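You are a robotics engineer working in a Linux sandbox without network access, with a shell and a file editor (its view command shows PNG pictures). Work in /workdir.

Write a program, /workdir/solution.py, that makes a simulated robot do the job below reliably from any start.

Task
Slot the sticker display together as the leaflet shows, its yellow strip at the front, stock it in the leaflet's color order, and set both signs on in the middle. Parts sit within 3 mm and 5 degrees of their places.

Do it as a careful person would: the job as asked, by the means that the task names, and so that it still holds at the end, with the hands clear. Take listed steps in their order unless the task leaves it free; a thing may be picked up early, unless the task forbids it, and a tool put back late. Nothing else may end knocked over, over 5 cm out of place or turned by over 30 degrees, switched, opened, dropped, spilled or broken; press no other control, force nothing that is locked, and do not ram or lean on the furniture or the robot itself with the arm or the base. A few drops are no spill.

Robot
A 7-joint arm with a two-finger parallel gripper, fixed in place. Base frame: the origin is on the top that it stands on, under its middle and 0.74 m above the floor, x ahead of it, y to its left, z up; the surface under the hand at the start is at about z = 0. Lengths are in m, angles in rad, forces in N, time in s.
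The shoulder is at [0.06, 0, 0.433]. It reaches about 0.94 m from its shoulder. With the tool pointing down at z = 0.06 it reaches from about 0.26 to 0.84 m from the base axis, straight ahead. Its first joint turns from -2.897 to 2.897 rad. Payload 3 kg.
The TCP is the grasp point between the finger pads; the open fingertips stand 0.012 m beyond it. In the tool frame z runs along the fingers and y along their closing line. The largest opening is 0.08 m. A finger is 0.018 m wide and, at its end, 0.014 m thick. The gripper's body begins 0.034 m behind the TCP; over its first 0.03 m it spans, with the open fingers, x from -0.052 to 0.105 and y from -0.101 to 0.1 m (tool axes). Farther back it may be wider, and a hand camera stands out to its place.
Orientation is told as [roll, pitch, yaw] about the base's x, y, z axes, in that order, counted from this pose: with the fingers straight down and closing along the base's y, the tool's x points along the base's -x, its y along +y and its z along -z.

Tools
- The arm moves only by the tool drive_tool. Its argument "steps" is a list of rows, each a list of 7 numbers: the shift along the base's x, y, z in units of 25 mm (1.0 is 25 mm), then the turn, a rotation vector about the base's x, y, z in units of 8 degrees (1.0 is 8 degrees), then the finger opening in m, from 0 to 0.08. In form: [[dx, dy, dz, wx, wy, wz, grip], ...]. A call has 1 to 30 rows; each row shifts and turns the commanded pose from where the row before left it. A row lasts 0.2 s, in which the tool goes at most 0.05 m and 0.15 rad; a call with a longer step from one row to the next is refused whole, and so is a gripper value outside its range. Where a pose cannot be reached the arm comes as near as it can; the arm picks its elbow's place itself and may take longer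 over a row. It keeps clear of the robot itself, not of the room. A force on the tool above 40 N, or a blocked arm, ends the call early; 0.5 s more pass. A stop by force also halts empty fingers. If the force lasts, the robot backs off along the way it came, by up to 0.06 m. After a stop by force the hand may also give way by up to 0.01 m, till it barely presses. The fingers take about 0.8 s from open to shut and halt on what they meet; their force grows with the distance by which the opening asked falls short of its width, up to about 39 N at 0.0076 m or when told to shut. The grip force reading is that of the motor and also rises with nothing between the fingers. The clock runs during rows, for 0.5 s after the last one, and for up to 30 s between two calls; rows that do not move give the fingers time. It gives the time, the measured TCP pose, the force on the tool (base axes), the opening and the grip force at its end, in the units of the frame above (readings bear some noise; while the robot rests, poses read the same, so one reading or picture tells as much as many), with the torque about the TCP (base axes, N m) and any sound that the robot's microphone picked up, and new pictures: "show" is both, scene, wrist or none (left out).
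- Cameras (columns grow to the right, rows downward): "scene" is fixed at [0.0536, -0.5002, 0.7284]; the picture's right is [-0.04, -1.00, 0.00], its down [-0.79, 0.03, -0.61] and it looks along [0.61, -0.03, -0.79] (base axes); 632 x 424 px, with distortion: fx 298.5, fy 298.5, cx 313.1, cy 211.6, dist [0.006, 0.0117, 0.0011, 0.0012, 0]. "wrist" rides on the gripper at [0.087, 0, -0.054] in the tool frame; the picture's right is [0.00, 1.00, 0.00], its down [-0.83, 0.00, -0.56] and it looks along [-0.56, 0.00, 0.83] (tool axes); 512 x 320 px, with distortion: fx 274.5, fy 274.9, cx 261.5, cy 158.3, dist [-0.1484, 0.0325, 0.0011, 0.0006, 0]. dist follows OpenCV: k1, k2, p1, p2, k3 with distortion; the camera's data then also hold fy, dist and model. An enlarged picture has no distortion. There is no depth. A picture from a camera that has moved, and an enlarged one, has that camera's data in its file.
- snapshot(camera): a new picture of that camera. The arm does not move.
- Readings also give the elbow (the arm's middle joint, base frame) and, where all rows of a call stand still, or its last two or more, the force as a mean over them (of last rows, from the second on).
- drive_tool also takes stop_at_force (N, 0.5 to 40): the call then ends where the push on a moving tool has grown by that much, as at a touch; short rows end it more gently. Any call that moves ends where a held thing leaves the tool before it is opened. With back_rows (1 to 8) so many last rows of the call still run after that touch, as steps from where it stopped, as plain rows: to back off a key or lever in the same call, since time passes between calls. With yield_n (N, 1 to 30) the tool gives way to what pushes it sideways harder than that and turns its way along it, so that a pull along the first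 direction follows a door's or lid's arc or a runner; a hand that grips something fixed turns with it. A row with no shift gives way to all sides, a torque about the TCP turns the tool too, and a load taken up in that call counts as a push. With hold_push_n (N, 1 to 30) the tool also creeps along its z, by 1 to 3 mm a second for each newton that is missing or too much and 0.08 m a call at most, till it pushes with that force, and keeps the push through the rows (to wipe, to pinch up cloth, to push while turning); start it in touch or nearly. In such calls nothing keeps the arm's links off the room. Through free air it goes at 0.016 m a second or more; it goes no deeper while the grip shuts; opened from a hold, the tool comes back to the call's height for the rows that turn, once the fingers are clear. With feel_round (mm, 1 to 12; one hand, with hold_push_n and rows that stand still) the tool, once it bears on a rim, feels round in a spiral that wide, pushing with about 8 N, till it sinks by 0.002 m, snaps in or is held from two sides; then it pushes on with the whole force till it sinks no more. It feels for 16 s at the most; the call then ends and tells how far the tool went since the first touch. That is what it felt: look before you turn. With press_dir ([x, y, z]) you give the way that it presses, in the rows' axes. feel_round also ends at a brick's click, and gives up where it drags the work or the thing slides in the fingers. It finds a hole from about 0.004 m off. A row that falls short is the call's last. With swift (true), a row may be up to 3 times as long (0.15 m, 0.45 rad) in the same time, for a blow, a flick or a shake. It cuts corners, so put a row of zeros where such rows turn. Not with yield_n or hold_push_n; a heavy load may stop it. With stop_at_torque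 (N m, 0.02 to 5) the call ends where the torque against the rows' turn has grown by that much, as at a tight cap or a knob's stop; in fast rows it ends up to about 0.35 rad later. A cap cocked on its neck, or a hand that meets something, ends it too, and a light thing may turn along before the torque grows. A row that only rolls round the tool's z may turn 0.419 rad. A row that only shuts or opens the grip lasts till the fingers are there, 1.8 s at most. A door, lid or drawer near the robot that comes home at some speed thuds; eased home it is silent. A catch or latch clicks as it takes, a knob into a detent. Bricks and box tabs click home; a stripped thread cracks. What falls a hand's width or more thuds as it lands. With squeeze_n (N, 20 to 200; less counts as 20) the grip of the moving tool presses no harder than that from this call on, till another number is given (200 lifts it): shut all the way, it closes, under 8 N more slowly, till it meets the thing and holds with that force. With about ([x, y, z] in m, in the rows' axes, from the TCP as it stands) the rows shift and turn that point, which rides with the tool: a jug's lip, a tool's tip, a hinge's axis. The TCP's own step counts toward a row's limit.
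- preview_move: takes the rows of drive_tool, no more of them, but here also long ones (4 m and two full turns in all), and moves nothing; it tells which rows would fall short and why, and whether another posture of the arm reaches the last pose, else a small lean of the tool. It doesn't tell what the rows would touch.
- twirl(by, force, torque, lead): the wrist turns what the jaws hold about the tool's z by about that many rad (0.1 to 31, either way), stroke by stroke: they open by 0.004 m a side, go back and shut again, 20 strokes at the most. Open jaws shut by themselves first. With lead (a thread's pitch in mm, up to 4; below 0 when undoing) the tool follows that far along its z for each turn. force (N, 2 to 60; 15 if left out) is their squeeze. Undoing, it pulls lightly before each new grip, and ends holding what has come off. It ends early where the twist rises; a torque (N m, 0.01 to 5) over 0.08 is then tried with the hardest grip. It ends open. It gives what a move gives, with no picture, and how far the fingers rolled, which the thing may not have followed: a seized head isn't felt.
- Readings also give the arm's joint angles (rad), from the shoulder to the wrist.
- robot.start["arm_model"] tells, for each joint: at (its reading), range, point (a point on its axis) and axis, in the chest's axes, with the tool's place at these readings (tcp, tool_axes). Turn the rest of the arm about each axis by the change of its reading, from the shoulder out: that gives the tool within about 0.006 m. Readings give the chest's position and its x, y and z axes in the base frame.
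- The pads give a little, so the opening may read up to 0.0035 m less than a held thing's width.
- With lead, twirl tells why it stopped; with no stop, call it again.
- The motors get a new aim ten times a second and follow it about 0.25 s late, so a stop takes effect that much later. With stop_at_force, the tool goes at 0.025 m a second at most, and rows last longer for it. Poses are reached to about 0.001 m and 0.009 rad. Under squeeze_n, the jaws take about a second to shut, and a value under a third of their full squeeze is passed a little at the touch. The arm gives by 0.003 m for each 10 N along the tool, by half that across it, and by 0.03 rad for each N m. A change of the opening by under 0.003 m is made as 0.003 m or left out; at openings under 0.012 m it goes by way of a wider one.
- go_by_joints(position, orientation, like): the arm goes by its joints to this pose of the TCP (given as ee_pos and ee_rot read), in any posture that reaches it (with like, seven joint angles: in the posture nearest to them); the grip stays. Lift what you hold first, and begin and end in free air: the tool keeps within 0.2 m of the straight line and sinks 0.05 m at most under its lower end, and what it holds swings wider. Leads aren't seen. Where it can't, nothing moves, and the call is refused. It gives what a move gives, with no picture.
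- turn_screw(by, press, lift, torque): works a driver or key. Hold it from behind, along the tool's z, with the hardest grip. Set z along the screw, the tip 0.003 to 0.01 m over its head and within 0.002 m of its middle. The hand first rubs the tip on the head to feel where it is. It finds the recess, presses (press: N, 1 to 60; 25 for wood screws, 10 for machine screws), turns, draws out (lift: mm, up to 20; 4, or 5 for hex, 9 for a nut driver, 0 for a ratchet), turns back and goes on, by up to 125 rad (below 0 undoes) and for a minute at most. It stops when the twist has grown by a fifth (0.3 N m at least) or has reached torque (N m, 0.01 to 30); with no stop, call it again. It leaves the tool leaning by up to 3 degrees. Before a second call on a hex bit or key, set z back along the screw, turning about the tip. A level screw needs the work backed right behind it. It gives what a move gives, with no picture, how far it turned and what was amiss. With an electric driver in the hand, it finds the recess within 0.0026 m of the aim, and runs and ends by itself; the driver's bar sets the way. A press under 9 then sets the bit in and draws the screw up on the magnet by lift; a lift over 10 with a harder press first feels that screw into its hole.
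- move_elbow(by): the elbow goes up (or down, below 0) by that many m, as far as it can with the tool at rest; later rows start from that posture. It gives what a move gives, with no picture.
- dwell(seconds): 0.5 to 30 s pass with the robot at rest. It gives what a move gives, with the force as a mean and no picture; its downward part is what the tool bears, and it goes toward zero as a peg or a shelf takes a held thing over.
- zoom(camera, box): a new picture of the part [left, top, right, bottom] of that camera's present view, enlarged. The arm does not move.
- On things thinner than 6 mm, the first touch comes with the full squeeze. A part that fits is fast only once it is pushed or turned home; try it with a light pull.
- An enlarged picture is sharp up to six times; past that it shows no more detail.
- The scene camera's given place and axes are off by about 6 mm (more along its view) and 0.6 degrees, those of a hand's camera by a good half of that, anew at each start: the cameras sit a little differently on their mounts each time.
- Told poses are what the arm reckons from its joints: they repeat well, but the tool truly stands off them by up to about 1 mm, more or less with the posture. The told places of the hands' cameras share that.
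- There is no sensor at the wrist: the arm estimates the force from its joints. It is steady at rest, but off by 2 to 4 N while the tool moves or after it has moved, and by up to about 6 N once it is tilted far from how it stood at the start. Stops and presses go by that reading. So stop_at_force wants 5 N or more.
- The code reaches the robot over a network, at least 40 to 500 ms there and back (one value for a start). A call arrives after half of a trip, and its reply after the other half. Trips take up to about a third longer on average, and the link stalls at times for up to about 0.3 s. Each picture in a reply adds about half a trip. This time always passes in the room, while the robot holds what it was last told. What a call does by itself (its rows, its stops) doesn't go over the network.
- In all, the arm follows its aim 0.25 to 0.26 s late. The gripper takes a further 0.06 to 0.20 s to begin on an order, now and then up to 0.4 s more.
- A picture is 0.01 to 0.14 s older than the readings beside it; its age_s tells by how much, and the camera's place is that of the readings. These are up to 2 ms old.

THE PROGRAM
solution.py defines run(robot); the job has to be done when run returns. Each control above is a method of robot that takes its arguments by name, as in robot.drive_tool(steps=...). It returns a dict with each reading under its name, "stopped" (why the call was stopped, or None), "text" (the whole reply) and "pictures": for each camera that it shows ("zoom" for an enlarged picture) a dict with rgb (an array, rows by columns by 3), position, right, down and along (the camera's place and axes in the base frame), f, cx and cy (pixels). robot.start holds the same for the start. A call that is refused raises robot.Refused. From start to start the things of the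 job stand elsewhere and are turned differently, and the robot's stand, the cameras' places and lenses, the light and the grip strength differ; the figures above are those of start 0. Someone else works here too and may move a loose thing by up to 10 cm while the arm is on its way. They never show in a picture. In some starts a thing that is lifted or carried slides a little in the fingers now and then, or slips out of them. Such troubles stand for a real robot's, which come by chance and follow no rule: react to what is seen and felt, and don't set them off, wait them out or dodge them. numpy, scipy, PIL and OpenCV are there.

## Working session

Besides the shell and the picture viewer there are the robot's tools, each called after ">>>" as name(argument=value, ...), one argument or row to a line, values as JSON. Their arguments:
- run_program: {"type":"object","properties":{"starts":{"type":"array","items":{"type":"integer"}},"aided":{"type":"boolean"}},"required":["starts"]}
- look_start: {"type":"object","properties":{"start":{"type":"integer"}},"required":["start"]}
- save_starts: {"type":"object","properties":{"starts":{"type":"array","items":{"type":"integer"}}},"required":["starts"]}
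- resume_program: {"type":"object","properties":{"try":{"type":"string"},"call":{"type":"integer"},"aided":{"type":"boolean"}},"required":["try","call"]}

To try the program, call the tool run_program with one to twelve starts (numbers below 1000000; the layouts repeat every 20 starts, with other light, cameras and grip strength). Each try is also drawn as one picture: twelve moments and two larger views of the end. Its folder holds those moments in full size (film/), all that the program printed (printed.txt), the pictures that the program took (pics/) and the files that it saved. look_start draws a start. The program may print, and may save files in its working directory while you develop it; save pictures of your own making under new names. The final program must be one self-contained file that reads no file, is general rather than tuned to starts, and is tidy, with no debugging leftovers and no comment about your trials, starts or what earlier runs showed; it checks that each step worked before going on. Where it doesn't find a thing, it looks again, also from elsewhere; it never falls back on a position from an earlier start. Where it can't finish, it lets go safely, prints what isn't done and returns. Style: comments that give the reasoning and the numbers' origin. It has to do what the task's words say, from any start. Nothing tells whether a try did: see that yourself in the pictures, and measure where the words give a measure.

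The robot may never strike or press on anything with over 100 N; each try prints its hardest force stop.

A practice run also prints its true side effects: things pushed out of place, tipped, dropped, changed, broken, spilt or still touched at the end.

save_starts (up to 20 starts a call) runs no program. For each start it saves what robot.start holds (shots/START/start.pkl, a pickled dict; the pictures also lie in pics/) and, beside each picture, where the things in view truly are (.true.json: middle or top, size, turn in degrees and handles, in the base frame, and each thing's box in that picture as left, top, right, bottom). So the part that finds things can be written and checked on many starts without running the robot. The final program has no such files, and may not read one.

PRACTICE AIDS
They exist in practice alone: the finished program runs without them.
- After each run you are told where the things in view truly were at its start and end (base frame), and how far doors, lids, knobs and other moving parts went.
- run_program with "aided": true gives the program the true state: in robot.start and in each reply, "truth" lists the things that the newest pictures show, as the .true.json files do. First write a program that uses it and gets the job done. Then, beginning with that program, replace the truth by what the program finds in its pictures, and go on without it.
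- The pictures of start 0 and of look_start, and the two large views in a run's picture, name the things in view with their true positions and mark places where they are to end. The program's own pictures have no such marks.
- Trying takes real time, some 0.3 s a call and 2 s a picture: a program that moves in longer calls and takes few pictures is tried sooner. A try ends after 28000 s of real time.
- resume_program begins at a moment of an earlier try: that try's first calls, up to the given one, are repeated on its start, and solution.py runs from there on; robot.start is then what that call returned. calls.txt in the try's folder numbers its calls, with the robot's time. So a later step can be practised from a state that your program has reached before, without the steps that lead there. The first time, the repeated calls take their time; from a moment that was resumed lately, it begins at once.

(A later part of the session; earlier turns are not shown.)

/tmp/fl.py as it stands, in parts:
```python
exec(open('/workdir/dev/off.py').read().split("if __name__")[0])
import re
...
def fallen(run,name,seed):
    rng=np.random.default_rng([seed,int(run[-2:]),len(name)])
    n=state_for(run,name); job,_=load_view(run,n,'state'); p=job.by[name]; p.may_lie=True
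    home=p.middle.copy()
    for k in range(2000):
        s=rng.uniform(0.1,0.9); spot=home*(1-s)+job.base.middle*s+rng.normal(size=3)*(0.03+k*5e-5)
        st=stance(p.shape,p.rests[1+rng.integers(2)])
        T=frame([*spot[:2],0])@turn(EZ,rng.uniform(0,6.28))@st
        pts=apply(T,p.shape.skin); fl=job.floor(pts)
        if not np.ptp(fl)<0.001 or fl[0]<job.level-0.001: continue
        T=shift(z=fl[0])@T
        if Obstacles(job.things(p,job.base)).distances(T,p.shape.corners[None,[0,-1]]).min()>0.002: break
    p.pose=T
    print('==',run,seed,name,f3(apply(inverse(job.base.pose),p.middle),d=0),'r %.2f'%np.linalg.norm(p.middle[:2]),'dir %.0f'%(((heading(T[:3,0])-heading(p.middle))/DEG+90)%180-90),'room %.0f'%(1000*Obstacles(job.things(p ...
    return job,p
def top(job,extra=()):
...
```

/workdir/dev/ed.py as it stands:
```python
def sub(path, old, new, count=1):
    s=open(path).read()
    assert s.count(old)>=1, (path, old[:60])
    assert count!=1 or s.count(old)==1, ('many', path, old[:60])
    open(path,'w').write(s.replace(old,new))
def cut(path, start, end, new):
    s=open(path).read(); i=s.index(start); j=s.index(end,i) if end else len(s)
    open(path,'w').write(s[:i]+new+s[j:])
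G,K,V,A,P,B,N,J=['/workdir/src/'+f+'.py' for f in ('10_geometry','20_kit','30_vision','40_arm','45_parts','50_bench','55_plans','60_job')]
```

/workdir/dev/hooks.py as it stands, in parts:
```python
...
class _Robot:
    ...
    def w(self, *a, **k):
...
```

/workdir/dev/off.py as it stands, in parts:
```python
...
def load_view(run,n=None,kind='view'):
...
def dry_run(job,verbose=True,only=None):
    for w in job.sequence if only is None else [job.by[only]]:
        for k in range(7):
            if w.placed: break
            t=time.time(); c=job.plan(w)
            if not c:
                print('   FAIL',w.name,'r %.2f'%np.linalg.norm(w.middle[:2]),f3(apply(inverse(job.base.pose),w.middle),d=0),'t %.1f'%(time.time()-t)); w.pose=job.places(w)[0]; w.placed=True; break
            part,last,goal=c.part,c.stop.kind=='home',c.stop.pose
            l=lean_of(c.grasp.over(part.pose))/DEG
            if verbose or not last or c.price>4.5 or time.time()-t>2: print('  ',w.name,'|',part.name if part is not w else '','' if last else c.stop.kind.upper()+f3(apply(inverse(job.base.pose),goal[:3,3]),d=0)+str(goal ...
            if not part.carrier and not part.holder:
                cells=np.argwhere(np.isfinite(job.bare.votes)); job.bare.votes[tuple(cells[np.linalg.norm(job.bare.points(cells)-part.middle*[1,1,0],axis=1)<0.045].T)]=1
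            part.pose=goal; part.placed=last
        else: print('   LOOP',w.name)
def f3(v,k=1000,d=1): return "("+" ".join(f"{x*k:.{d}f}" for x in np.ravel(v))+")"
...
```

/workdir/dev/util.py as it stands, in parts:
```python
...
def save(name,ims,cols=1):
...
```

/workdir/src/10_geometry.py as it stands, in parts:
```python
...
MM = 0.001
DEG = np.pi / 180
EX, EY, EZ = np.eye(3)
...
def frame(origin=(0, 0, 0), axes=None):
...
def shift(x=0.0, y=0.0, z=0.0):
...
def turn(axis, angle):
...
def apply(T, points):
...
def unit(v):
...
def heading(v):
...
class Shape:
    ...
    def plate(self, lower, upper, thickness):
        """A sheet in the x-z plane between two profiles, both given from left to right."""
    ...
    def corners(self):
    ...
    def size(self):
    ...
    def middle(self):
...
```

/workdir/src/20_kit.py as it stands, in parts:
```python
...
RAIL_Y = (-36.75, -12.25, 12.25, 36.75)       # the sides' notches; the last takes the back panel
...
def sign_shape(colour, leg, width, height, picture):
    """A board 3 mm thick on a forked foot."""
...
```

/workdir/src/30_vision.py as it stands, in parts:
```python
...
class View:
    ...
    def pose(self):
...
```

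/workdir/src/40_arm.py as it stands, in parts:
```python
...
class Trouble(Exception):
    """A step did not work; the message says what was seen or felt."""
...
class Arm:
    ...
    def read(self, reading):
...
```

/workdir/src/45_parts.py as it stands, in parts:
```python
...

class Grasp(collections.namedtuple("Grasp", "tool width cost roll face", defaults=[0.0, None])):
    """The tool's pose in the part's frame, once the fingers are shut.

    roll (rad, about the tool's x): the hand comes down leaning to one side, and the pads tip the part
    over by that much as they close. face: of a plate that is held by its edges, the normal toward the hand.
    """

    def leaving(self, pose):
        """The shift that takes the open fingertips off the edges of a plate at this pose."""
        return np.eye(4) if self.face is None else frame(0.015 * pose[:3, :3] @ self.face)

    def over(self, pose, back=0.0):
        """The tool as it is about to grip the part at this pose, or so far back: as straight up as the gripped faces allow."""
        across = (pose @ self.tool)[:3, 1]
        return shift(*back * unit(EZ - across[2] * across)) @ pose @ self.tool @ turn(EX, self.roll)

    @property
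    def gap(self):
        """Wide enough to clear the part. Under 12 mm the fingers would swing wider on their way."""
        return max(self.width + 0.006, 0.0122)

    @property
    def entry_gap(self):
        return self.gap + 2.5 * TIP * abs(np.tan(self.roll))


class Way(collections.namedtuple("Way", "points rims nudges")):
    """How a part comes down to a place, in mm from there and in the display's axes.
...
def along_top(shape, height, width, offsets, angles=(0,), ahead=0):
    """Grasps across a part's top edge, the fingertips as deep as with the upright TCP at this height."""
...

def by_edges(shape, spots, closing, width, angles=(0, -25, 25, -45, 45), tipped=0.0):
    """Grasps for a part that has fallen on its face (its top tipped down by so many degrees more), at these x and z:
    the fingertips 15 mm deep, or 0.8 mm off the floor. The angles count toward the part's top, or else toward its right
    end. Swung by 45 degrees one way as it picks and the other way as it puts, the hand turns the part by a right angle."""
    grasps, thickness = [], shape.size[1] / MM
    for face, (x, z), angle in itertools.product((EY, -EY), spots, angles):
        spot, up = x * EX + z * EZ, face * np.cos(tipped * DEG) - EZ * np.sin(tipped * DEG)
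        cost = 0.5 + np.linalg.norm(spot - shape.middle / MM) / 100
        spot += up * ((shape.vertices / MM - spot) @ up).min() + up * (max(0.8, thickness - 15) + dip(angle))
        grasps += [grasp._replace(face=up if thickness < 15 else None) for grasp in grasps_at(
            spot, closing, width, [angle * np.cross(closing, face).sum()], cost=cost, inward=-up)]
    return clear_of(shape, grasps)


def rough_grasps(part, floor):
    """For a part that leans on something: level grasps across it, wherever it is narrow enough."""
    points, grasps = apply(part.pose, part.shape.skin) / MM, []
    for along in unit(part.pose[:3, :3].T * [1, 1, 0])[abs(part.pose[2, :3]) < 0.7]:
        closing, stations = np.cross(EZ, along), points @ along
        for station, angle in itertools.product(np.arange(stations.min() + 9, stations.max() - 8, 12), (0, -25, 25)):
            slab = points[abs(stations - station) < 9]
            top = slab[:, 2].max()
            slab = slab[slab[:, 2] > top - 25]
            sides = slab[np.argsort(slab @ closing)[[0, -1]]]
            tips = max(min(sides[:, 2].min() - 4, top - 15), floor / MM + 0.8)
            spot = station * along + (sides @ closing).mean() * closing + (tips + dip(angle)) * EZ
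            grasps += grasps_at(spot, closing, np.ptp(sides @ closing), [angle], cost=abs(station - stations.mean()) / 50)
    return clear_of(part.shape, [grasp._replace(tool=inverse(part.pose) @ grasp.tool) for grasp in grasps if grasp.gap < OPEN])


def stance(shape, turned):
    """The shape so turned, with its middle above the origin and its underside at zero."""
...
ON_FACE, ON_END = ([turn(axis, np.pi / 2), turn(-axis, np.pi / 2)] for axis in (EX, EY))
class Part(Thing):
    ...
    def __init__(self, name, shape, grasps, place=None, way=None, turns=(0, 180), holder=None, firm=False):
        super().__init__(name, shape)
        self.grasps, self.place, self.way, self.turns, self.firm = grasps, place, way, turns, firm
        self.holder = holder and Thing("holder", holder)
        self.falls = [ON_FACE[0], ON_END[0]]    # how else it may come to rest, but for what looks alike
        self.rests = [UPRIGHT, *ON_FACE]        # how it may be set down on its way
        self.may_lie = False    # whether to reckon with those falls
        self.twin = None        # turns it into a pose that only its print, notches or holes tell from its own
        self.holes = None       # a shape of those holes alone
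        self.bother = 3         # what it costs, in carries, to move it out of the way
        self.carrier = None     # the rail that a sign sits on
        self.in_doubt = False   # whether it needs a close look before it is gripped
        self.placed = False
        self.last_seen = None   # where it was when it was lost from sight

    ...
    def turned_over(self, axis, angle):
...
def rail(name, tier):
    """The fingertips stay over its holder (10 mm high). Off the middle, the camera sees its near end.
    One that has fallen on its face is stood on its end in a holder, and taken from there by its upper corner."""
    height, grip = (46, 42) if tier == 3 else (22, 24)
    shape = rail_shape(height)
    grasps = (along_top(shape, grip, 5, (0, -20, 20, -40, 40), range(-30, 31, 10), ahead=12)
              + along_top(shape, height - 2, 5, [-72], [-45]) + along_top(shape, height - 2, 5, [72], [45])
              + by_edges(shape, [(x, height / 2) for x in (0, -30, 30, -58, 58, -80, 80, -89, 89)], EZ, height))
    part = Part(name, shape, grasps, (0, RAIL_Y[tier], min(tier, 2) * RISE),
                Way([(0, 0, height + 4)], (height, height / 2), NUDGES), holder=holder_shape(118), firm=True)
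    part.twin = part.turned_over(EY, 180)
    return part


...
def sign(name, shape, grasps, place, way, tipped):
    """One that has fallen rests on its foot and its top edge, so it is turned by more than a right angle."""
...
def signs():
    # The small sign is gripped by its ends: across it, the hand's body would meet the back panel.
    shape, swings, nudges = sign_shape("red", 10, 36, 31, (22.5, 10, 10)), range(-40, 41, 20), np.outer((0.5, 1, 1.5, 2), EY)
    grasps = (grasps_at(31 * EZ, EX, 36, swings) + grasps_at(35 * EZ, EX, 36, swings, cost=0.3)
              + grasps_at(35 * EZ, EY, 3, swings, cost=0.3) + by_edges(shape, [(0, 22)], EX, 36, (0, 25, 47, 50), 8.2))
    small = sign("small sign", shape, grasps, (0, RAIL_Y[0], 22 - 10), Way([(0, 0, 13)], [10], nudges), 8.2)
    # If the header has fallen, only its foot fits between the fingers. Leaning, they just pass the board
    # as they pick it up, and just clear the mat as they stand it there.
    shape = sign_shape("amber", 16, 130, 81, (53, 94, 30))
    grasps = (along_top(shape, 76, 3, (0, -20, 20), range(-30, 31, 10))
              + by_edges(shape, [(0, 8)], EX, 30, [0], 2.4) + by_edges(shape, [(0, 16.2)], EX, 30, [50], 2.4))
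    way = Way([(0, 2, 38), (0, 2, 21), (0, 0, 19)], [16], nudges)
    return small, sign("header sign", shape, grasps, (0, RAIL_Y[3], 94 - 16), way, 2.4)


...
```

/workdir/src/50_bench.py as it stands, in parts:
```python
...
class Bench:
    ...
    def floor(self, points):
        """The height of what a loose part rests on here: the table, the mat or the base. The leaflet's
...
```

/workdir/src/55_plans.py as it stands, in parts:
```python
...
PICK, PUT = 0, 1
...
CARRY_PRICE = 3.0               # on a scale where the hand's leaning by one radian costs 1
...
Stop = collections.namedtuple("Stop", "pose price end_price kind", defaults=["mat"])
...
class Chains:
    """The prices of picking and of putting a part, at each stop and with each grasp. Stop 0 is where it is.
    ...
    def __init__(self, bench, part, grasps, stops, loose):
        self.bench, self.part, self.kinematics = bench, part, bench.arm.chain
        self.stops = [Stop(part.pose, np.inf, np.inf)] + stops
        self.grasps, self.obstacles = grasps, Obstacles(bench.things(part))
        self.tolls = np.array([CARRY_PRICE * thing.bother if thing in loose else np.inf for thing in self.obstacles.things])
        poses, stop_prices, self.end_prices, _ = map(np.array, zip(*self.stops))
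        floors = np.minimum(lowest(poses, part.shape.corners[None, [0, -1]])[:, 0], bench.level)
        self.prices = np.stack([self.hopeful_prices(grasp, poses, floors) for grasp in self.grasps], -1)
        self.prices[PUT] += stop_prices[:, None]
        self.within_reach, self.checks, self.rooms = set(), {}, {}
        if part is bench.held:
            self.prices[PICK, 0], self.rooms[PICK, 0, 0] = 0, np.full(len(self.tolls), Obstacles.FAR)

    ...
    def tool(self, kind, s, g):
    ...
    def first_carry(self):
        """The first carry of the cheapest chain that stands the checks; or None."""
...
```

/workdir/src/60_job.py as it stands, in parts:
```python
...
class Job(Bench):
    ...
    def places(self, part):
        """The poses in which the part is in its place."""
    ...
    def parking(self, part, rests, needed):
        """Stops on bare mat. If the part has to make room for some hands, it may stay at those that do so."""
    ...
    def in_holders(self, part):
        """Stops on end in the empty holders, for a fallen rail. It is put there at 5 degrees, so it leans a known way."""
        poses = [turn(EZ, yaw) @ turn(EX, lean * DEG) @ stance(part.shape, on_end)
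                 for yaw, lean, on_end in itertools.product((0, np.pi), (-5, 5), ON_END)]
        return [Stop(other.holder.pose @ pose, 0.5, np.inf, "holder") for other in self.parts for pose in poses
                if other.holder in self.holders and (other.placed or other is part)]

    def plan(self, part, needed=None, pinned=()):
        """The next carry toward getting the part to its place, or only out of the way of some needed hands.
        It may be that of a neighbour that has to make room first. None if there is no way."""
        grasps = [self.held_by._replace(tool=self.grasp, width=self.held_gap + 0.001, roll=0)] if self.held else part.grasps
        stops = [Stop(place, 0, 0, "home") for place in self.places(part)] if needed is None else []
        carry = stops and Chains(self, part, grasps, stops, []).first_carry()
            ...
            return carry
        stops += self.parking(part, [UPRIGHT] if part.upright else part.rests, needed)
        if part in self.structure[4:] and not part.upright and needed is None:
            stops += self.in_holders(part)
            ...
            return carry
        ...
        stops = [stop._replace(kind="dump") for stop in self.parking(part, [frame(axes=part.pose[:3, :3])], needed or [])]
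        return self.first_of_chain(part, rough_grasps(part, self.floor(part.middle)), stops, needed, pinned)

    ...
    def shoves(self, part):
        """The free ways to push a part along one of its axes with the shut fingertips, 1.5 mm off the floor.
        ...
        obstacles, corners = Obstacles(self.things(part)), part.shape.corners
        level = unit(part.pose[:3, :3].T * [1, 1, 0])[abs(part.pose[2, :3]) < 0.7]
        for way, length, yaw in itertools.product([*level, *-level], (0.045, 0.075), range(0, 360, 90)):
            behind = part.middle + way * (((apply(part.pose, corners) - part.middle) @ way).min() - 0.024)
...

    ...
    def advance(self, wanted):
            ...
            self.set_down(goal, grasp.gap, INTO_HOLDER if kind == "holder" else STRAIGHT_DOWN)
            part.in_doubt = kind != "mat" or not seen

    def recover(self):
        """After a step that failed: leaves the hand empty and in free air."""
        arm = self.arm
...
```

```bash
cd /workdir; cat > /tmp/g3.py <<'EOF'
import sys; A=sys.argv[1:]; sys.argv=sys.argv[:1]
exec(open('/tmp/fl.py').read())
job,p=fallen('023_start'+A[0],A[1],int(A[2]))
stops=[Stop(pl,0,0,'home') for pl in job.places(p)]+job.parking(p,p.rests,None)
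c=Chains(job,p,p.grasps,stops,[q for q in job.parts if not q.placed and q is not p]); print(c.first_carry() is not None)
for g,gr in enumerate(p.grasps):
    if gr.face is None: continue
    fin=np.isfinite(c.prices[:,:,g])
    print(g,f3(gr.tool[:3,3],d=0),'pick0',c.prices[PICK,0,g].round(1),'home',c.prices[PUT,1:3,g].round(1),'picks',fin[PICK].sum(),'puts',fin[PUT].sum(), [ (k[:2],[(t.name,round(r*1000,1)) for t,r in zip(c.obstacles.things,v) if r<0.004]) for k,v in c.rooms.items() if k[2]==g][:3])
EOF
python3 /tmp/g3.py 61 "small sign" 1
```

```text
== 023_start61 1 small sign (69 113 -14) r 0.60 dir -8 room 20
False
30 (0 10 21) pick0 inf home [inf inf] picks 48 puts 48 []
31 (0 10 21) pick0 inf home [inf inf] picks 48 puts 48 []
32 (0 13 20) pick0 inf home [inf inf] picks 48 puts 48 []
33 (0 13 20) pick0 inf home [inf inf] picks 48 puts 48 []
34 (0 13 20) pick0 inf home [1.  1.2] picks 50 puts 50 []
35 (0 13 20) pick0 inf home [1. 1.] picks 50 puts 50 []
36 (0 13 20) pick0 inf home [0.9 1.1] picks 50 puts 50 []
37 (0 13 20) pick0 inf home [1. 1.] picks 50 puts 50 []
38 (0 -10 21) pick0 inf home [inf inf] picks 48 puts 48 []
39 (0 -10 21) pick0 inf home [inf inf] picks 48 puts 48 []
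40 (0 -13 20) pick0 inf home [inf inf] picks 48 puts 48 []
41 (0 -13 20) pick0 inf home [inf inf] picks 48 puts 48 []
42 (0 -13 20) pick0 inf home [1.  1.2] picks 50 puts 50 []
43 (0 -13 20) pick0 inf home [1. 1.] picks 50 puts 50 []
44 (0 -13 20) pick0 inf home [0.9 1.1] picks 50 puts 50 []
45 (0 -13 20) pick0 inf home [1. 1.] picks 50 puts 50 []
```

```bash
cd /workdir; ls runs/025_start88/state1[6-9]* runs/025_start93/state2[6-9]*; cat > /tmp/g4.py <<'EOF'
import sys; A=sys.argv[1:]; sys.argv=sys.argv[:1]
exec(open('/tmp/fl.py').read())
ims=[]
for run,n in (('025_start88',178),('025_start93',275),(None,0)):
    if run: job,_=load_view(run,n,'state'); p=job.by['small sign']
    else: job,p=fallen('023_start61','small sign',1)
    T=p.pose; up=T[2,:3]; st=stance(p.shape,p.rests[1 if up[1]>0 else 2])
    p.pose=frame([*p.middle[:2],job.level])@turn(EZ,heading(T[:3,0]))@st; p.in_doubt=False
    print(run,len(list(job.shoves(p)))); ims.append(top(job)[60:400,100:700].copy())
    dry_run(job,True,'small sign')
save('a',ims,2)
EOF
python3 /tmp/g4.py
```

```text
runs/025_start88/state166.pkl
runs/025_start88/state178.pkl
runs/025_start88/state191.pkl
runs/025_start93/state263.pkl
runs/025_start93/state275.pkl
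runs/025_start93/state288.pkl
runs/025_start93/state298.pkl
025_start88 0
   FAIL small sign r 0.41 (-79 137 -14) t 0.3
025_start93 0
   FAIL small sign r 0.47 (-7 120 -14) t 0.3
== 023_start61 1 small sign (69 113 -14) r 0.60 dir -8 room 20
None 0
   FAIL small sign r 0.60 (69 113 -14) t 1.3
```

View /workdir/v/a.png

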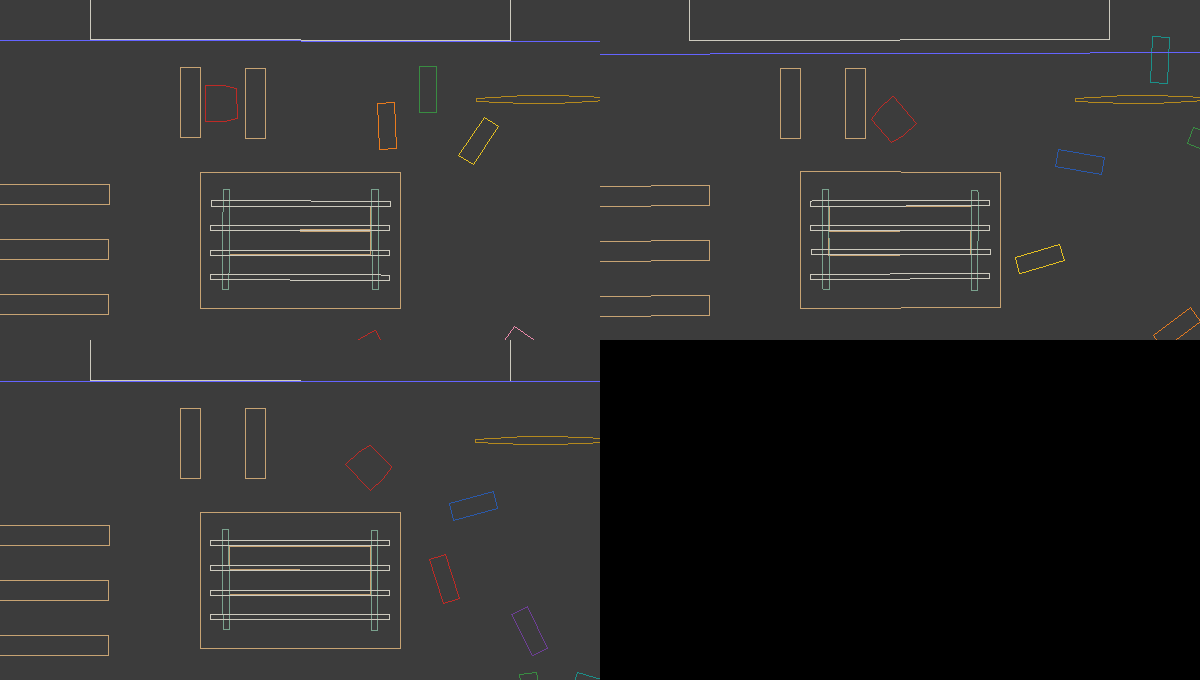

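```bash
cd /workdir; cat > /tmp/e2.py <<'EOF'
exec(open('/workdir/dev/ed.py').read())
sub(P,'''def rough_grasps(part, floor):
    """For a part that leans on something: level grasps across it, wherever it is narrow enough."""
    points, grasps = apply(part.pose, part.shape.skin) / MM, []
    for along in unit(part.pose[:3, :3].T * [1, 1, 0])[abs(part.pose[2, :3]) < 0.7]:
        closing, stations = np.cross(EZ, along), points @ along
''','''def rough_grasps(part, floor, alley):
    """For a part that leans on something, or lies askew in an alley where the hand only fits lengthwise:
    level grasps across it, wherever it is narrow enough."""
    points, grasps = apply(part.pose, part.shape.skin) / MM, []
    for along in [*part.level_axes, np.cross(EZ, alley)]:
        closing, stations = np.cross(EZ, along), points @ along
''')
sub(P,'''    @property
    def stances(self):''','''    @property
    def level_axes(self):
        return unit(self.pose[:3, :3].T * [1, 1, 0])[abs(self.pose[2, :3]) < 0.7]

    @property
    def stances(self):''')
sub(J,'''        level = unit(part.pose[:3, :3].T * [1, 1, 0])[abs(part.pose[2, :3]) < 0.7]
        for way, length, yaw in itertools.product([*level, *-level], (0.045, 0.075), range(0, 360, 90)):''','''        for way, length, yaw in itertools.product([*part.level_axes, *-part.level_axes], (0.045, 0.075), range(0, 360, 30)):''')
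sub(J,'rough_grasps(part, self.floor(part.middle))','rough_grasps(part, self.floor(part.middle), self.base.pose[:3, 0])')
sub('/workdir/dev/off.py','''            if not c:
''','''            if not c and not w.upright and (b:=max(job.shoves(w),key=lambda o:o[0],default=None)):
                print('   SHOVE',f3(b[2],d=0)); w.pose=frame(b[2]-0.012*unit(b[2]))@w.pose; continue
            if not c:
''')
EOF
python3 /tmp/e2.py; R=$(for k in 61 63 65 66 67 69 70 71 72 73 76; do echo 023_start$k; done); (timeout 560 python3 -u /tmp/fl.py 1 "small sign,header sign" $R > /tmp/o1.txt 2>&1 &  timeout 560 python3 -u /tmp/fl.py 1 "left side,right side" $R > /tmp/o2.txt 2>&1; wait); cat /tmp/o1.txt | cut -c1-150 | sed 's/roll 0 //; s/ open.* t / t /; s/023_start//'
```

```text
== 61 1 small sign (69 113 -14) r 0.60 dir -8 room 20
   FAIL small sign r 0.60 (69 113 -14) t 6.3
== 63 1 small sign (20 152 -14) r 0.46 dir -17 room 20
   small sign |  DUMP(-200 131 -12)[ 0.   1.  -0.1] (3 9 14) w 31 lean 0 0 price 0.56 t 0.7
   small sign |  MAT(-258 113 -12)[ 0.   1.  -0.1] (0 10 21) w 36 lean 0 0 price 1.05 t 1.2
   small sign | orange box MAT(187 -12 -18)[0. 0. 1.] (0 0 60) w 46 lean 0 0 price 0.19 t 0.8
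   small sign | yellow box MAT(157 78 -18)[0. 0. 1.] (0 0 60) w 46 lean 0 0 price 0.23 t 0.8
   small sign | green box MAT(297 78 -18)[0. 0. 1.] (0 0 60) w 46 lean 0 0 price 0.38 t 0.7
   small sign |   (0 13 20) w 36 lean 50 48 price 3.08 t 0.4
== 65 1 small sign (132 105 -14) r 0.60 dir -55 room 20
   small sign |  MAT(-139 -58 -11)[ 0.  -1.  -0.1] (0 -10 21) w 36 lean 0 0 price 2.05 t 1.0
   small sign | red box MAT(167 27 -17)[0. 0. 1.] (0 0 60) w 17 lean 0 0 price 0.23 t 0.7
   small sign |   (0 -13 20) w 36 lean 50 48 price 2.94 t 0.1
== 66 1 small sign (113 104 -14) r 0.56 dir 45 room 19
   small sign | brown box MAT(308 69 -18)[0. 0. 1.] (0 0 60) w 46 lean 0 0 price 0.36 t 1.9
   small sign | header sign MAT(198 -81 -18)[0. 0. 1.] (0 0 76) w 3 lean 0 0 price 0.45 t 1.7
   small sign |  MAT(-257 123 -11)[ 0.  -1.  -0.1] (0 -10 21) w 36 lean 0 0 price 1.84 t 1.6
   small sign | pink box MAT(228 89 -18)[0. 0. 1.] (0 0 60) w 46 lean 0 0 price 0.23 t 0.7
   small sign |   (0 -13 20) w 36 lean 50 48 price 2.98 t 0.1
== 67 1 small sign (11 148 -15) r 0.48 dir 58 room 20
   small sign | blue box MAT(178 38 -18)[0. 0. 1.] (0 0 60) w 46 lean 0 0 price 0.29 t 1.8
   small sign |  MAT(-327 -67 -12)[ 0.  -1.  -0.1] (0 -10 21) w 36 lean 0 0 price 1.65 t 1.5
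   small sign |   (0 -13 20) w 36 lean 50 48 price 3.09 t 0.4
== 69 1 small sign (14 93 -14) r 0.50 dir -89 room 2
   small sign |  DUMP(-184 132 -12)[ 0.  -1.  -0.1] (-6 -8 7) w 44 lean 0 0 price 0.84 t 0.8
   small sign |  MAT(-256 113 -12)[ 0.  -1.  -0.1] (0 -10 21) w 36 lean 0 0 price 1.07 t 1.4
   small sign | brown box MAT(179 27 -18)[0. 0. 1.] (0 0 60) w 17 lean 0 0 price 0.26 t 0.7
   small sign | blue box MAT(209 -33 -18)[0. 0. 1.] (0 0 60) w 17 lean 0 0 price 0.23 t 0.7
   small sign |   (0 -13 20) w 36 lean 50 48 price 3.08 t 0.4
== 70 1 small sign (51 135 -14) r 0.50 dir 80 room 9
   small sign | yellow box MAT(221 82 -18)[0. 0. 1.] (0 0 60) w 17 lean 0 0 price 0.25 t 2.1
   small sign | green box MAT(161 -8 -18)[0. 0. 1.] (0 0 60) w 46 lean 0 0 price 0.42 t 1.8
   small sign |  MAT(-244 126 -12)[ 0.  -1.  -0.1] (0 -10 21) w 36 lean 0 0 price 1.66 t 1.1
   small sign | red box MAT(141 102 -18)[0. 0. 1.] (0 0 60) w 17 lean 0 0 price 0.29 t 0.6
   small sign |   (0 -13 20) w 36 lean 50 48 price 2.98 t 0.1
== 71 1 small sign (10 172 -14) r 0.51 dir 9 room 11
   small sign |  DUMP(-171 121 -12)[ 0.   1.  -0.1] (7 11 26) w 35 lean 0 0 price 0.62 t 0.5
   small sign |  DUMP(-171 121 -12)[ 0.   1.  -0.1] (-3 9 14) w 33 lean 0 0 price 0.21 t 0.6
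   small sign |  DUMP(-171 121 -12)[ 0.   1.  -0.1] (-3 9 14) w 33 lean 0 0 price 0.21 t 0.6
   small sign |  DUMP(-171 121 -12)[ 0.   1.  -0.1] (-3 9 14) w 33 lean 0 0 price 0.21 t 0.6
   small sign |  DUMP(-171 121 -12)[ 0.   1.  -0.1] (-3 9 14) w 33 lean 0 0 price 0.21 t 0.5
   small sign |  DUMP(-171 121 -12)[ 0.   1.  -0.1] (-3 9 14) w 33 lean 0 0 price 0.21 t 0.5
   small sign |  DUMP(-171 121 -12)[ 0.   1.  -0.1] (-3 9 14) w 33 lean 0 0 price 0.21 t 0.5
   LOOP small sign
== 72 1 small sign (90 115 -14) r 0.54 dir 67 room 20
   FAIL small sign r 0.54 (90 115 -14) t 4.7
== 73 1 small sign (68 104 -14) r 0.53 dir -9 room 13
   small sign | blue box MAT(218 19 -18)[0. 0. 1.] (0 0 60) w 17 lean 0 0 price 0.15 t 1.4
   small sign |  MAT(-258 120 -12)[ 0.  -1.  -0.1] (0 -13 20) w 36 lean 25 25 price 2.67 t 1.0
   small sign | red box MAT(157 78 -18)[0. 0. 1.] (0 0 60) w 46 lean 0 0 price 0.27 t 0.7
   small sign | pink box MAT(208 -61 -18)[0. 0. 1.] (0 0 60) w 46 lean 0 0 price 0.27 t 0.7
   small sign |   (0 -13 20) w 36 lean 50 48 price 2.97 t 0.1
== 76 1 small sign (153 114 -14) r 0.59 dir -46 room 20
   small sign | header sign MAT(282 22 -18)[0. 0. 1.] (20 0 76) w 3 lean 0 0 price 0.84 t 2.0
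   small sign |  MAT(-173 126 -12)[ 0.   1.  -0.1] (0 10 21) w 36 lean 0 0 price 1.64 t 1.5
   small sign | blue box MAT(192 82 -18)[0. 0. 1.] (0 0 60) w 46 lean 0 0 price 0.20 t 0.7
   small sign | purple box MAT(182 2 -18)[0. 0. 1.] (0 0 60) w 17 lean 0 0 price 0.23 t 0.6
   small sign |   (0 13 20) w 36 lean 50 48 price 3.79 t 0.3
== 61 1 header sign (159 107 -15) r 0.67 dir -15 room 20
   SHOVE (45 -3 -0)
   SHOVE (45 -3 -0)
   SHOVE (-45 3 0)
   SHOVE (45 -3 -0)
   SHOVE (-45 3 0)
   SHOVE (45 -3 -0)
   SHOVE (-45 3 0)
   LOOP header sign
== 63 1 header sign (224 97 -15) r 0.65 dir 80 room 20
   header sign |  DUMP(226 -92 -14)[ 0.  1. -0.] (28 10 50) w 62 lean 0 0 price 0.86 t 0.6
   header sign |  DUMP(226 -92 -14)[ 0.  1. -0.] (28 10 50) w 62 lean 0 0 price 0.74 t 0.6
   header sign |  DUMP(226 -92 -14)[ 0.  1. -0.] (28 10 50) w 62 lean 0 0 price 0.74 t 0.6
   header sign |  DUMP(226 -92 -14)[ 0.  1. -0.] (28 10 50) w 62 lean 0 0 price 0.74 t 0.6
   header sign |  DUMP(226 -92 -14)[ 0.  1. -0.] (28 10 50) w 62 lean 0 0 price 0.74 t 0.6
   header sign |  DUMP(226 -92 -14)[ 0.  1. -0.] (28 10 50) w 62 lean 0 0 price 0.74 t 0.6
   header sign |  DUMP(226 -92 -14)[ 0.  1. -0.] (28 10 50) w 62 lean 0 0 price 0.74 t 0.6
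   LOOP header sign
== 65 1 header sign (169 110 -15) r 0.63 dir 62 room 16
   header sign |  DUMP(213 125 -13)[ 0.  1. -0.] (28 10 50) w 62 lean 0 0 price 1.23 t 0.9
   header sign |  DUMP(213 125 -13)[ 0.  1. -0.] (28 9 50) w 62 lean 0 0 price 0.85 t 0.6
   header sign |  DUMP(213 125 -13)[ 0.  1. -0.] (28 9 50) w 62 lean 0 0 price 0.85 t 0.6
   header sign |  DUMP(213 125 -13)[ 0.  1. -0.] (28 9 50) w 62 lean 0 0 price 0.85 t 0.6
   header sign |  DUMP(213 125 -13)[ 0.  1. -0.] (28 9 50) w 62 lean 0 0 price 0.85 t 0.6
   header sign |  DUMP(213 125 -13)[ 0.  1. -0.] (28 9 50) w 62 lean 0 0 price 0.85 t 0.5
   header sign |  DUMP(213 125 -13)[ 0.  1. -0.] (28 9 50) w 62 lean 0 0 price 0.85 t 0.6
   LOOP header sign
== 66 1 header sign (177 56 -15) r 0.64 dir -12 room 15
   header sign |  DUMP(225 76 -13)[ 0.  1. -0.] (0 8 8) w 30 lean 0 0 price 0.96 t 0.5
   header sign |  DUMP(225 76 -13)[ 0.  1. -0.] (28 9 50) w 62 lean 0 0 price 0.82 t 0.4
   header sign |  DUMP(225 76 -13)[ 0.  1. -0.] (28 9 50) w 62 lean 0 0 price 0.82 t 0.4
   header sign |  DUMP(225 76 -13)[ 0.  1. -0.] (28 9 50) w 62 lean 0 0 price 0.82 t 0.4
   header sign |  DUMP(225 76 -13)[ 0.  1. -0.] (28 9 50) w 62 lean 0 0 price 0.82 t 0.4
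   header sign |  DUMP(225 76 -13)[ 0.  1. -0.] (28 9 50) w 62 lean 0 0 price 0.82 t 0.4
   header sign |  DUMP(225 76 -13)[ 0.  1. -0.] (28 9 50) w 62 lean 0 0 price 0.82 t 0.4
   LOOP header sign
== 67 1 header sign (231 45 -15) r 0.72 dir -46 room 20
   header sign |  DUMP(227 16 -13)[ 0.  1. -0.] (23 10 50) w 69 lean 0 0 price 0.81 t 0.6
   header sign |  DUMP(227 16 -13)[ 0.  1. -0.] (28 10 50) w 62 lean 0 0 price 0.80 t 0.5
   header sign |  DUMP(227 16 -13)[ 0.  1. -0.] (28 10 50) w 62 lean 0 0 price 0.80 t 0.5
   header sign |  DUMP(227 16 -13)[ 0.  1. -0.] (28 10 50) w 62 lean 0 0 price 0.80 t 0.5
   header sign |  DUMP(227 16 -13)[ 0.  1. -0.] (28 10 50) w 62 lean 0 0 price 0.80 t 0.5
   header sign |  DUMP(227 16 -13)[ 0.  1. -0.] (28 10 50) w 62 lean 0 0 price 0.80 t 0.5
   header sign |  DUMP(227 16 -13)[ 0.  1. -0.] (28 10 50) w 62 lean 0 0 price 0.80 t 0.5
   LOOP header sign
== 69 1 header sign (180 102 -15) r 0.61 dir 16 room 20
   header sign |  DUMP(241 -9 -13)[ 0. -1. -0.] (-32 -10 50) w 62 lean 0 0 price 0.94 t 0.7
   header sign |  DUMP(241 -9 -13)[ 0. -1. -0.] (28 -10 50) w 62 lean 0 0 price 0.79 t 0.8
   header sign |  DUMP(241 -9 -13)[ 0. -1. -0.] (28 -10 50) w 62 lean 0 0 price 0.79 t 0.8
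   header sign |  DUMP(241 -9 -13)[ 0. -1. -0.] (28 -10 50) w 62 lean 0 0 price 0.79 t 0.8
   header sign |  DUMP(241 -9 -13)[ 0. -1. -0.] (28 -10 50) w 62 lean 0 0 price 0.79 t 0.7
   header sign |  DUMP(241 -9 -13)[ 0. -1. -0.] (28 -10 50) w 62 lean 0 0 price 0.79 t 0.7
   header sign |  DUMP(241 -9 -13)[ 0. -1. -0.] (28 -10 50) w 62 lean 0 0 price 0.79 t 0.7
   LOOP header sign
== 70 1 header sign (208 78 -15) r 0.65 dir -4 room 20
   header sign |  DUMP(220 102 -13)[ 0. -1. -0.] (-32 -10 50) w 62 lean 0 0 price 0.76 t 0.5
   header sign |  DUMP(220 102 -13)[ 0. -1. -0.] (28 -10 50) w 62 lean 0 0 price 0.59 t 0.6
   header sign |  DUMP(220 102 -13)[ 0. -1. -0.] (28 -10 50) w 62 lean 0 0 price 0.59 t 0.5
   header sign |  DUMP(220 102 -13)[ 0. -1. -0.] (28 -10 50) w 62 lean 0 0 price 0.59 t 0.5
   header sign |  DUMP(220 102 -13)[ 0. -1. -0.] (28 -10 50) w 62 lean 0 0 price 0.59 t 0.5
   header sign |  DUMP(220 102 -13)[ 0. -1. -0.] (28 -10 50) w 62 lean 0 0 price 0.59 t 0.5
   header sign |  DUMP(220 102 -13)[ 0. -1. -0.] (28 -10 50) w 62 lean 0 0 price 0.59 t 0.6
   LOOP header sign
== 71 1 header sign (-196 101 -15) r 0.46 dir 59 room 3
   header sign |  DUMP(-209 151 -13)[ 0. -1. -0.] (-0 -8 8) w 30 lean 0 0 price 1.14 t 0.8
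   header sign |  DUMP(-209 151 -13)[ 0. -1. -0.] (0 -8 9) w 30 lean 0 0 price 1.13 t 0.7
   header sign |  DUMP(-209 151 -13)[ 0. -1. -0.] (0 -8 9) w 30 lean 0 0 price 1.13 t 0.7
   header sign |  DUMP(-209 151 -13)[ 0. -1. -0.] (0 -8 9) w 30 lean 0 0 price 1.13 t 0.7
   header sign |  DUMP(-209 151 -13)[ 0. -1. -0.] (0 -8 9) w 30 lean 0 0 price 1.13 t 0.7
   header sign |  DUMP(-209 151 -13)[ 0. -1. -0.] (0 -8 9) w 30 lean 0 0 price 1.13 t 0.7
   header sign |  DUMP(-209 151 -13)[ 0. -1. -0.] (0 -8 9) w 30 lean 0 0 price 1.13 t 0.7
   LOOP header sign
== 72 1 header sign (159 37 -15) r 0.64 dir -23 room 3
   header sign |  DUMP(183 44 -14)[ 0.  1. -0.] (-56 10 50) w 62 lean 0 0 price 1.66 t 1.0
   header sign |  DUMP(183 44 -14)[ 0.  1. -0.] (28 10 50) w 62 lean 0 0 price 0.83 t 0.5
   header sign |  DUMP(183 44 -14)[ 0.  1. -0.] (28 10 50) w 62 lean 0 0 price 0.83 t 0.5
   header sign |  DUMP(183 44 -14)[ 0.  1. -0.] (28 10 50) w 62 lean 0 0 price 0.83 t 0.5
   header sign |  DUMP(183 44 -14)[ 0.  1. -0.] (28 10 50) w 62 lean 0 0 price 0.83 t 0.5
   header sign |  DUMP(183 44 -14)[ 0.  1. -0.] (28 10 50) w 62 lean 0 0 price 0.83 t 0.5
   header sign |  DUMP(183 44 -14)[ 0.  1. -0.] (28 10 50) w 62 lean 0 0 price 0.83 t 0.5
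   LOOP header sign
== 73 1 header sign (193 129 -15) r 0.61 dir 28 room 20
   header sign |  DUMP(223 108 -13)[ 0.  1. -0.] (28 10 50) w 62 lean 0 0 price 0.64 t 0.5
   header sign |  DUMP(223 108 -13)[ 0.  1. -0.] (28 10 50) w 62 lean 0 0 price 0.60 t 0.5
   header sign |  DUMP(223 108 -13)[ 0.  1. -0.] (28 10 50) w 62 lean 0 0 price 0.60 t 0.5
   header sign |  DUMP(223 108 -13)[ 0.  1. -0.] (28 10 50) w 62 lean 0 0 price 0.60 t 0.5
   header sign |  DUMP(223 108 -13)[ 0.  1. -0.] (28 10 50) w 62 lean 0 0 price 0.60 t 0.5
   header sign |  DUMP(223 108 -13)[ 0.  1. -0.] (28 10 50) w 62 lean 0 0 price 0.60 t 0.5
   header sign |  DUMP(223 108 -13)[ 0.  1. -0.] (28 10 50) w 62 lean 0 0 price 0.60 t 0.4
   LOOP header sign
== 76 1 header sign (169 111 -15) r 0.60 dir -28 room 17
   header sign |  DUMP(243 38 -14)[ 0.  1. -0.] (-32 10 50) w 62 lean 0 0 price 0.93 t 0.6
   header sign |  DUMP(243 38 -14)[ 0.  1. -0.] (-0 9 8) w 30 lean 0 0 price 0.73 t 0.5
   header sign |  DUMP(243 38 -14)[ 0.  1. -0.] (-0 9 8) w 30 lean 0 0 price 0.73 t 0.5
   header sign |  DUMP(243 38 -14)[ 0.  1. -0.] (-0 9 8) w 30 lean 0 0 price 0.73 t 0.5
   header sign |  DUMP(243 38 -14)[ 0.  1. -0.] (-0 9 8) w 30 lean 0 0 price 0.73 t 0.5
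   header sign |  DUMP(243 38 -14)[ 0.  1. -0.] (-0 9 8) w 30 lean 0 0 price 0.73 t 0.5
   header sign |  DUMP(243 38 -14)[ 0.  1. -0.] (-0 9 8) w 30 lean 0 0 price 0.73 t 0.5
   LOOP header sign
```

```bash
cd /workdir; cat > /tmp/e3.py <<'EOF'
exec(open('/workdir/dev/ed.py').read())
cut(P,'    # If the header has fallen, only its foot','    way = Way([(0, 2, 38)','''    # If the header has fallen, it is stood up as a rail is.
    shape = sign_shape("amber", 16, 130, 81, (53, 94, 30))
    grasps = (along_top(shape, 76, 3, (0, -20, 20), range(-30, 31, 10)) + by_corners(shape, 48, 3)
              + by_edges(shape, [(x, 50) for x in (-30, 30, -52, 52)], EZ, 62, tipped=2.4))
''')
sub(P,'''              + along_top(shape, height - 2, 5, [-72], [-45]) + along_top(shape, height - 2, 5, [72], [45])
''','''              + by_corners(shape, 72, 5)
''')
sub(P,'''def by_edges(''','''def by_corners(shape, offset, width):
    """Grasps at 45 degrees on a plate's top corners. They serve both when it is upright and when it stands on an end."""
    return [grasp for end in (-1, 1) for grasp in along_top(shape, shape.size[2] / MM - 2, width, [end * offset], [end * 45])]


def by_edges(''')
sub(P,'''            spot, closing, width, [angle * np.cross(closing, face).sum()], cost=cost, inward=-up)]''','''            spot, unit(closing - (closing @ up) * up), width, [angle * np.cross(closing, face).sum()], cost=cost, inward=-up)]''')
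sub(P,'''        self.may_lie = False ''','''        self.prop_lean = None   # degrees; if given, it may be stood on end in a holder, where it leans twice as much
        self.may_lie = False ''')
sub(P,'''    part.twin = part.turned_over(EY, 180)
    return part''','''    part.twin, part.prop_lean = part.turned_over(EY, 180), 5
    return part''')
sub(P,'''    return small, sign("header sign", shape, grasps, (0, RAIL_Y[3], 94 - 16), way, 2.4)''','''    header = sign("header sign", shape, grasps, (0, RAIL_Y[3], 94 - 16), way, 2.4)
    header.prop_lean = 10
    return small, header''')
sub(J,'''        """Stops on end in the empty holders, for a fallen rail. It is put there at 5 degrees, so it leans a known way."""
        poses = [turn(EZ, yaw) @ turn(EX, lean * DEG) @ stance(part.shape, on_end)
                 for yaw, lean, on_end in itertools.product((0, np.pi), (-5, 5), ON_END)]''','''        """Stops on end in the empty holders, for a fallen plate. It is put there leaning, so it settles a known way."""
        poses = [turn(EZ, yaw) @ turn(axis, part.prop_lean * DEG) @ on_end @ shift(*-part.shape.middle * EZ)
                 for yaw, axis, on_end in itertools.product((0, np.pi), (EX, -EX), ON_END)]''')
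sub(J,"if part in self.structure[4:] and not part.upright","if part.prop_lean and not part.upright")
sub(J,'''            part.in_doubt = kind != "mat" or not seen
''','''            part.in_doubt = kind != "mat" or not seen
            if kind == "dump":      # a setback, or it might go on for ever
                raise Trouble("it cannot be gripped squarely")
''')
EOF
python3 /tmp/e3.py; sed -i 's/ @ on_end @ shift(\*-part.shape.middle \* EZ)/ @ stance(part.shape, on_end)/' src/60_job.py; cat /tmp/o2.txt | cut -c1-150 | sed 's/roll 0 //; s/ open.* t / t /; s/023_start//' | awk '/^==/{printf "\n%s:",$0; next} /FAIL|LOOP|SHOVE/{printf " %s",$1; next} {printf " ."}'
cat > /tmp/fls.sh <<'EOF'
#!/bin/bash
# fls.sh seed names -> compact
R=$(for k in 61 63 65 66 67 69 70 71 72 73 76; do echo 023_start$k; done)
timeout 560 python3 -u /tmp/fl.py $1 "$2" $R > /tmp/fl_$3.txt 2>&1
sed 's/023_start//' /tmp/fl_$3.txt | awk '/^==/{printf "\n%s:",$0; next} /FAIL|LOOP|SHOVE/{printf " %s",$1; next} /DUMP/{printf " D"; next} /HOLDER/{printf " H"; next} /\|  MAT/{printf " M"; next} /MAT/{printf " b"; next} /Error/{print; next} {printf " ."}'
EOF
chmod +x /tmp/fls.sh; /tmp/fls.sh 1 "header sign" h
```

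```text
== 61 1 left side (-187 116 -15) r 0.43 dir -42 room 6: . . . .
== 63 1 left side (102 104 -15) r 0.56 dir -48 room 0: . . . . . . . LOOP
== 65 1 left side (-198 117 -15) r 0.33 dir -52 room 8: FAIL
== 66 1 left side (-85 -103 -15) r 0.63 dir -75 room 0: . . . . .
== 67 1 left side (100 100 -15) r 0.58 dir -69 room 0: FAIL
== 69 1 left side (-176 125 -15) r 0.38 dir -18 room 6: . . . . .
== 70 1 left side (-187 127 -15) r 0.38 dir 74 room 16: . . . . .
== 71 1 left side (-183 115 -15) r 0.45 dir 74 room 4: . . . . . . . LOOP
== 72 1 left side (65 99 -15) r 0.53 dir -8 room 0: FAIL
== 73 1 left side (23 117 -15) r 0.49 dir 53 room 0: . . . . . .
== 76 1 left side (-211 129 -15) r 0.37 dir 26 room 3: FAIL
== 61 1 right side (99 107 -15) r 0.63 dir 29 room 0: . . . . . . . LOOP
== 63 1 right side (-134 49 -15) r 0.47 dir 67 room 0: FAIL
== 65 1 right side (-188 123 -15) r 0.34 dir 67 room 6: . . . . . . . LOOP
== 66 1 right side (-43 -89 -15) r 0.63 dir 21 room 0: . . . . . . . LOOP
== 67 1 right side (117 -20 -15) r 0.66 dir 83 room 0: . . . . . . . LOOP
== 69 1 right side (-183 107 -15) r 0.39 dir -19 room 3: . . . .
== 70 1 right side (-194 143 -15) r 0.36 dir -5 room 2: . . . . .
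== 71 1 right side (-277 125 -15) r 0.42 dir -85 room 8: . . . .
== 72 1 right side (-187 124 -15) r 0.38 dir -8 room 12: . . . . . . . LOOP
== 73 1 right side (-174 133 -15) r 0.37 dir 68 room 3: . . . . .
== 76 1 right side (-188 127 -15) r 0.38 dir 72 room 17: . . . . . .
== 61 1 header sign (159 107 -15) r 0.67 dir -15 room 20: H .
== 63 1 header sign (224 97 -15) r 0.65 dir 80 room 20: H .
== 65 1 header sign (169 110 -15) r 0.63 dir 62 room 16: M H .
== 66 1 header sign (177 56 -15) r 0.64 dir -12 room 15: M H .
== 67 1 header sign (231 45 -15) r 0.72 dir -46 room 20: H .
== 69 1 header sign (180 102 -15) r 0.61 dir 16 room 20: H .
== 70 1 header sign (208 78 -15) r 0.65 dir -4 room 20: H .
== 71 1 header sign (-196 101 -15) r 0.46 dir 59 room 3: H .
== 72 1 header sign (159 37 -15) r 0.64 dir -23 room 3: H .
== 73 1 header sign (193 129 -15) r 0.61 dir 28 room 20: H .
== 76 1 header sign (169 111 -15) r 0.60 dir -28 room 17: H .
```

```bash
cd /workdir; cat > /tmp/e4.py <<'EOF'
exec(open('/workdir/dev/ed.py').read())
sub(P,'''"tool width cost roll face", defaults=[0.0, None])):''','''"tool width cost roll face interim", defaults=[0.0, None, False])):''')
sub(P,'''the normal toward the hand.
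    """''','''the normal toward the hand.
    interim: it is so far off the middle that the part would swivel between the pads as it is pushed home.
    """''')
sub(P,'''    return [grasp for end in (-1, 1) for grasp in along_top(shape, shape.size[2] / MM - 2, width, [end * offset], [end * 45])]''','''    return [grasp._replace(interim=True)
            for end in (-1, 1) for grasp in along_top(shape, shape.size[2] / MM - 2, width, [end * offset], [end * 45])]''')
sub(N,'''self.end_prices, _ = map(''','''self.end_prices, kinds = map(''')
sub(N,'''        self.prices[PUT] += stop_prices[:, None]
''','''        self.prices[PUT] += stop_prices[:, None] + 3 * CARRY_PRICE * np.outer(kinds == "home", [g.interim for g in grasps])
''')
sub('/workdir/dev/off.py','for k in range(7):','for k in range(12):')
EOF
python3 /tmp/e4.py; sed -i 's/Obstacles(job.things(p,job.base)).distances/Obstacles(job.things(p)).distances/' /tmp/fl.py; (/tmp/fls.sh 1 "header sign" h > /tmp/o1.txt & /tmp/fls.sh 1 "left side,right side" s > /tmp/o2.txt; wait); cat /tmp/o1.txt /tmp/o2.txt
```

```text
== 61 1 header sign (159 107 -15) r 0.67 dir -15 room 20: H M .
== 63 1 header sign (224 97 -15) r 0.65 dir 80 room 20: H M .
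== 65 1 header sign (169 110 -15) r 0.63 dir 62 room 16: M H M .
== 66 1 header sign (177 56 -15) r 0.64 dir -12 room 15: M H M .
== 67 1 header sign (231 45 -15) r 0.72 dir -46 room 20: H M .
== 69 1 header sign (180 102 -15) r 0.61 dir 16 room 20: H M .
== 70 1 header sign (208 78 -15) r 0.65 dir -4 room 20: H M .
== 71 1 header sign (-196 101 -15) r 0.46 dir 59 room 3: H M .
== 72 1 header sign (159 37 -15) r 0.64 dir -23 room 3: H M .
== 73 1 header sign (193 129 -15) r 0.61 dir 28 room 20: H M .
== 76 1 header sign (169 111 -15) r 0.60 dir -28 room 17: H M .
== 61 1 left side (-187 116 -15) r 0.43 dir -42 room 6: b M M .
== 63 1 left side (106 131 -15) r 0.54 dir -65 room 8: b M b b M M .
== 65 1 left side (-198 117 -15) r 0.33 dir -52 room 8: FAIL
== 66 1 left side (-224 132 -15) r 0.36 dir -53 room 6: b M b b M M .
== 67 1 left side (-176 116 -15) r 0.35 dir -35 room 3: FAIL
== 69 1 left side (-176 125 -15) r 0.38 dir -18 room 6: b M M M .
== 70 1 left side (-187 127 -15) r 0.38 dir 74 room 16: b M M M .
== 71 1 left side (-183 115 -15) r 0.45 dir 74 room 4: D b M b b M M .
== 72 1 left side (48 135 -15) r 0.49 dir 48 room 14: FAIL
== 73 1 left side (-210 129 -15) r 0.37 dir 52 room 9: b M M .
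== 76 1 left side (-211 129 -15) r 0.37 dir 26 room 3: FAIL
== 61 1 right side (-277 129 -15) r 0.38 dir -59 room 4: b M M .
== 63 1 right side (-199 123 -15) r 0.38 dir -12 room 15: FAIL
== 65 1 right side (-188 123 -15) r 0.34 dir 67 room 6: D D D D D D D D D D D D LOOP
== 66 1 right side (20 130 -15) r 0.48 dir -42 room 4: b M b M M M .
== 67 1 right side (-184 123 -15) r 0.34 dir -29 room 8: b M b M M .
== 69 1 right side (-183 107 -15) r 0.39 dir -19 room 3: M M M .
== 70 1 right side (-194 143 -15) r 0.36 dir -5 room 2: M b M M .
== 71 1 right side (-277 125 -15) r 0.42 dir -85 room 8: b M M .
== 72 1 right side (-187 124 -15) r 0.38 dir -8 room 12: b b b M b b M M .
== 73 1 right side (-174 133 -15) r 0.37 dir 68 room 3: b M M M .
== 76 1 right side (-188 127 -15) r 0.38 dir 72 room 17: b M b M M .
```

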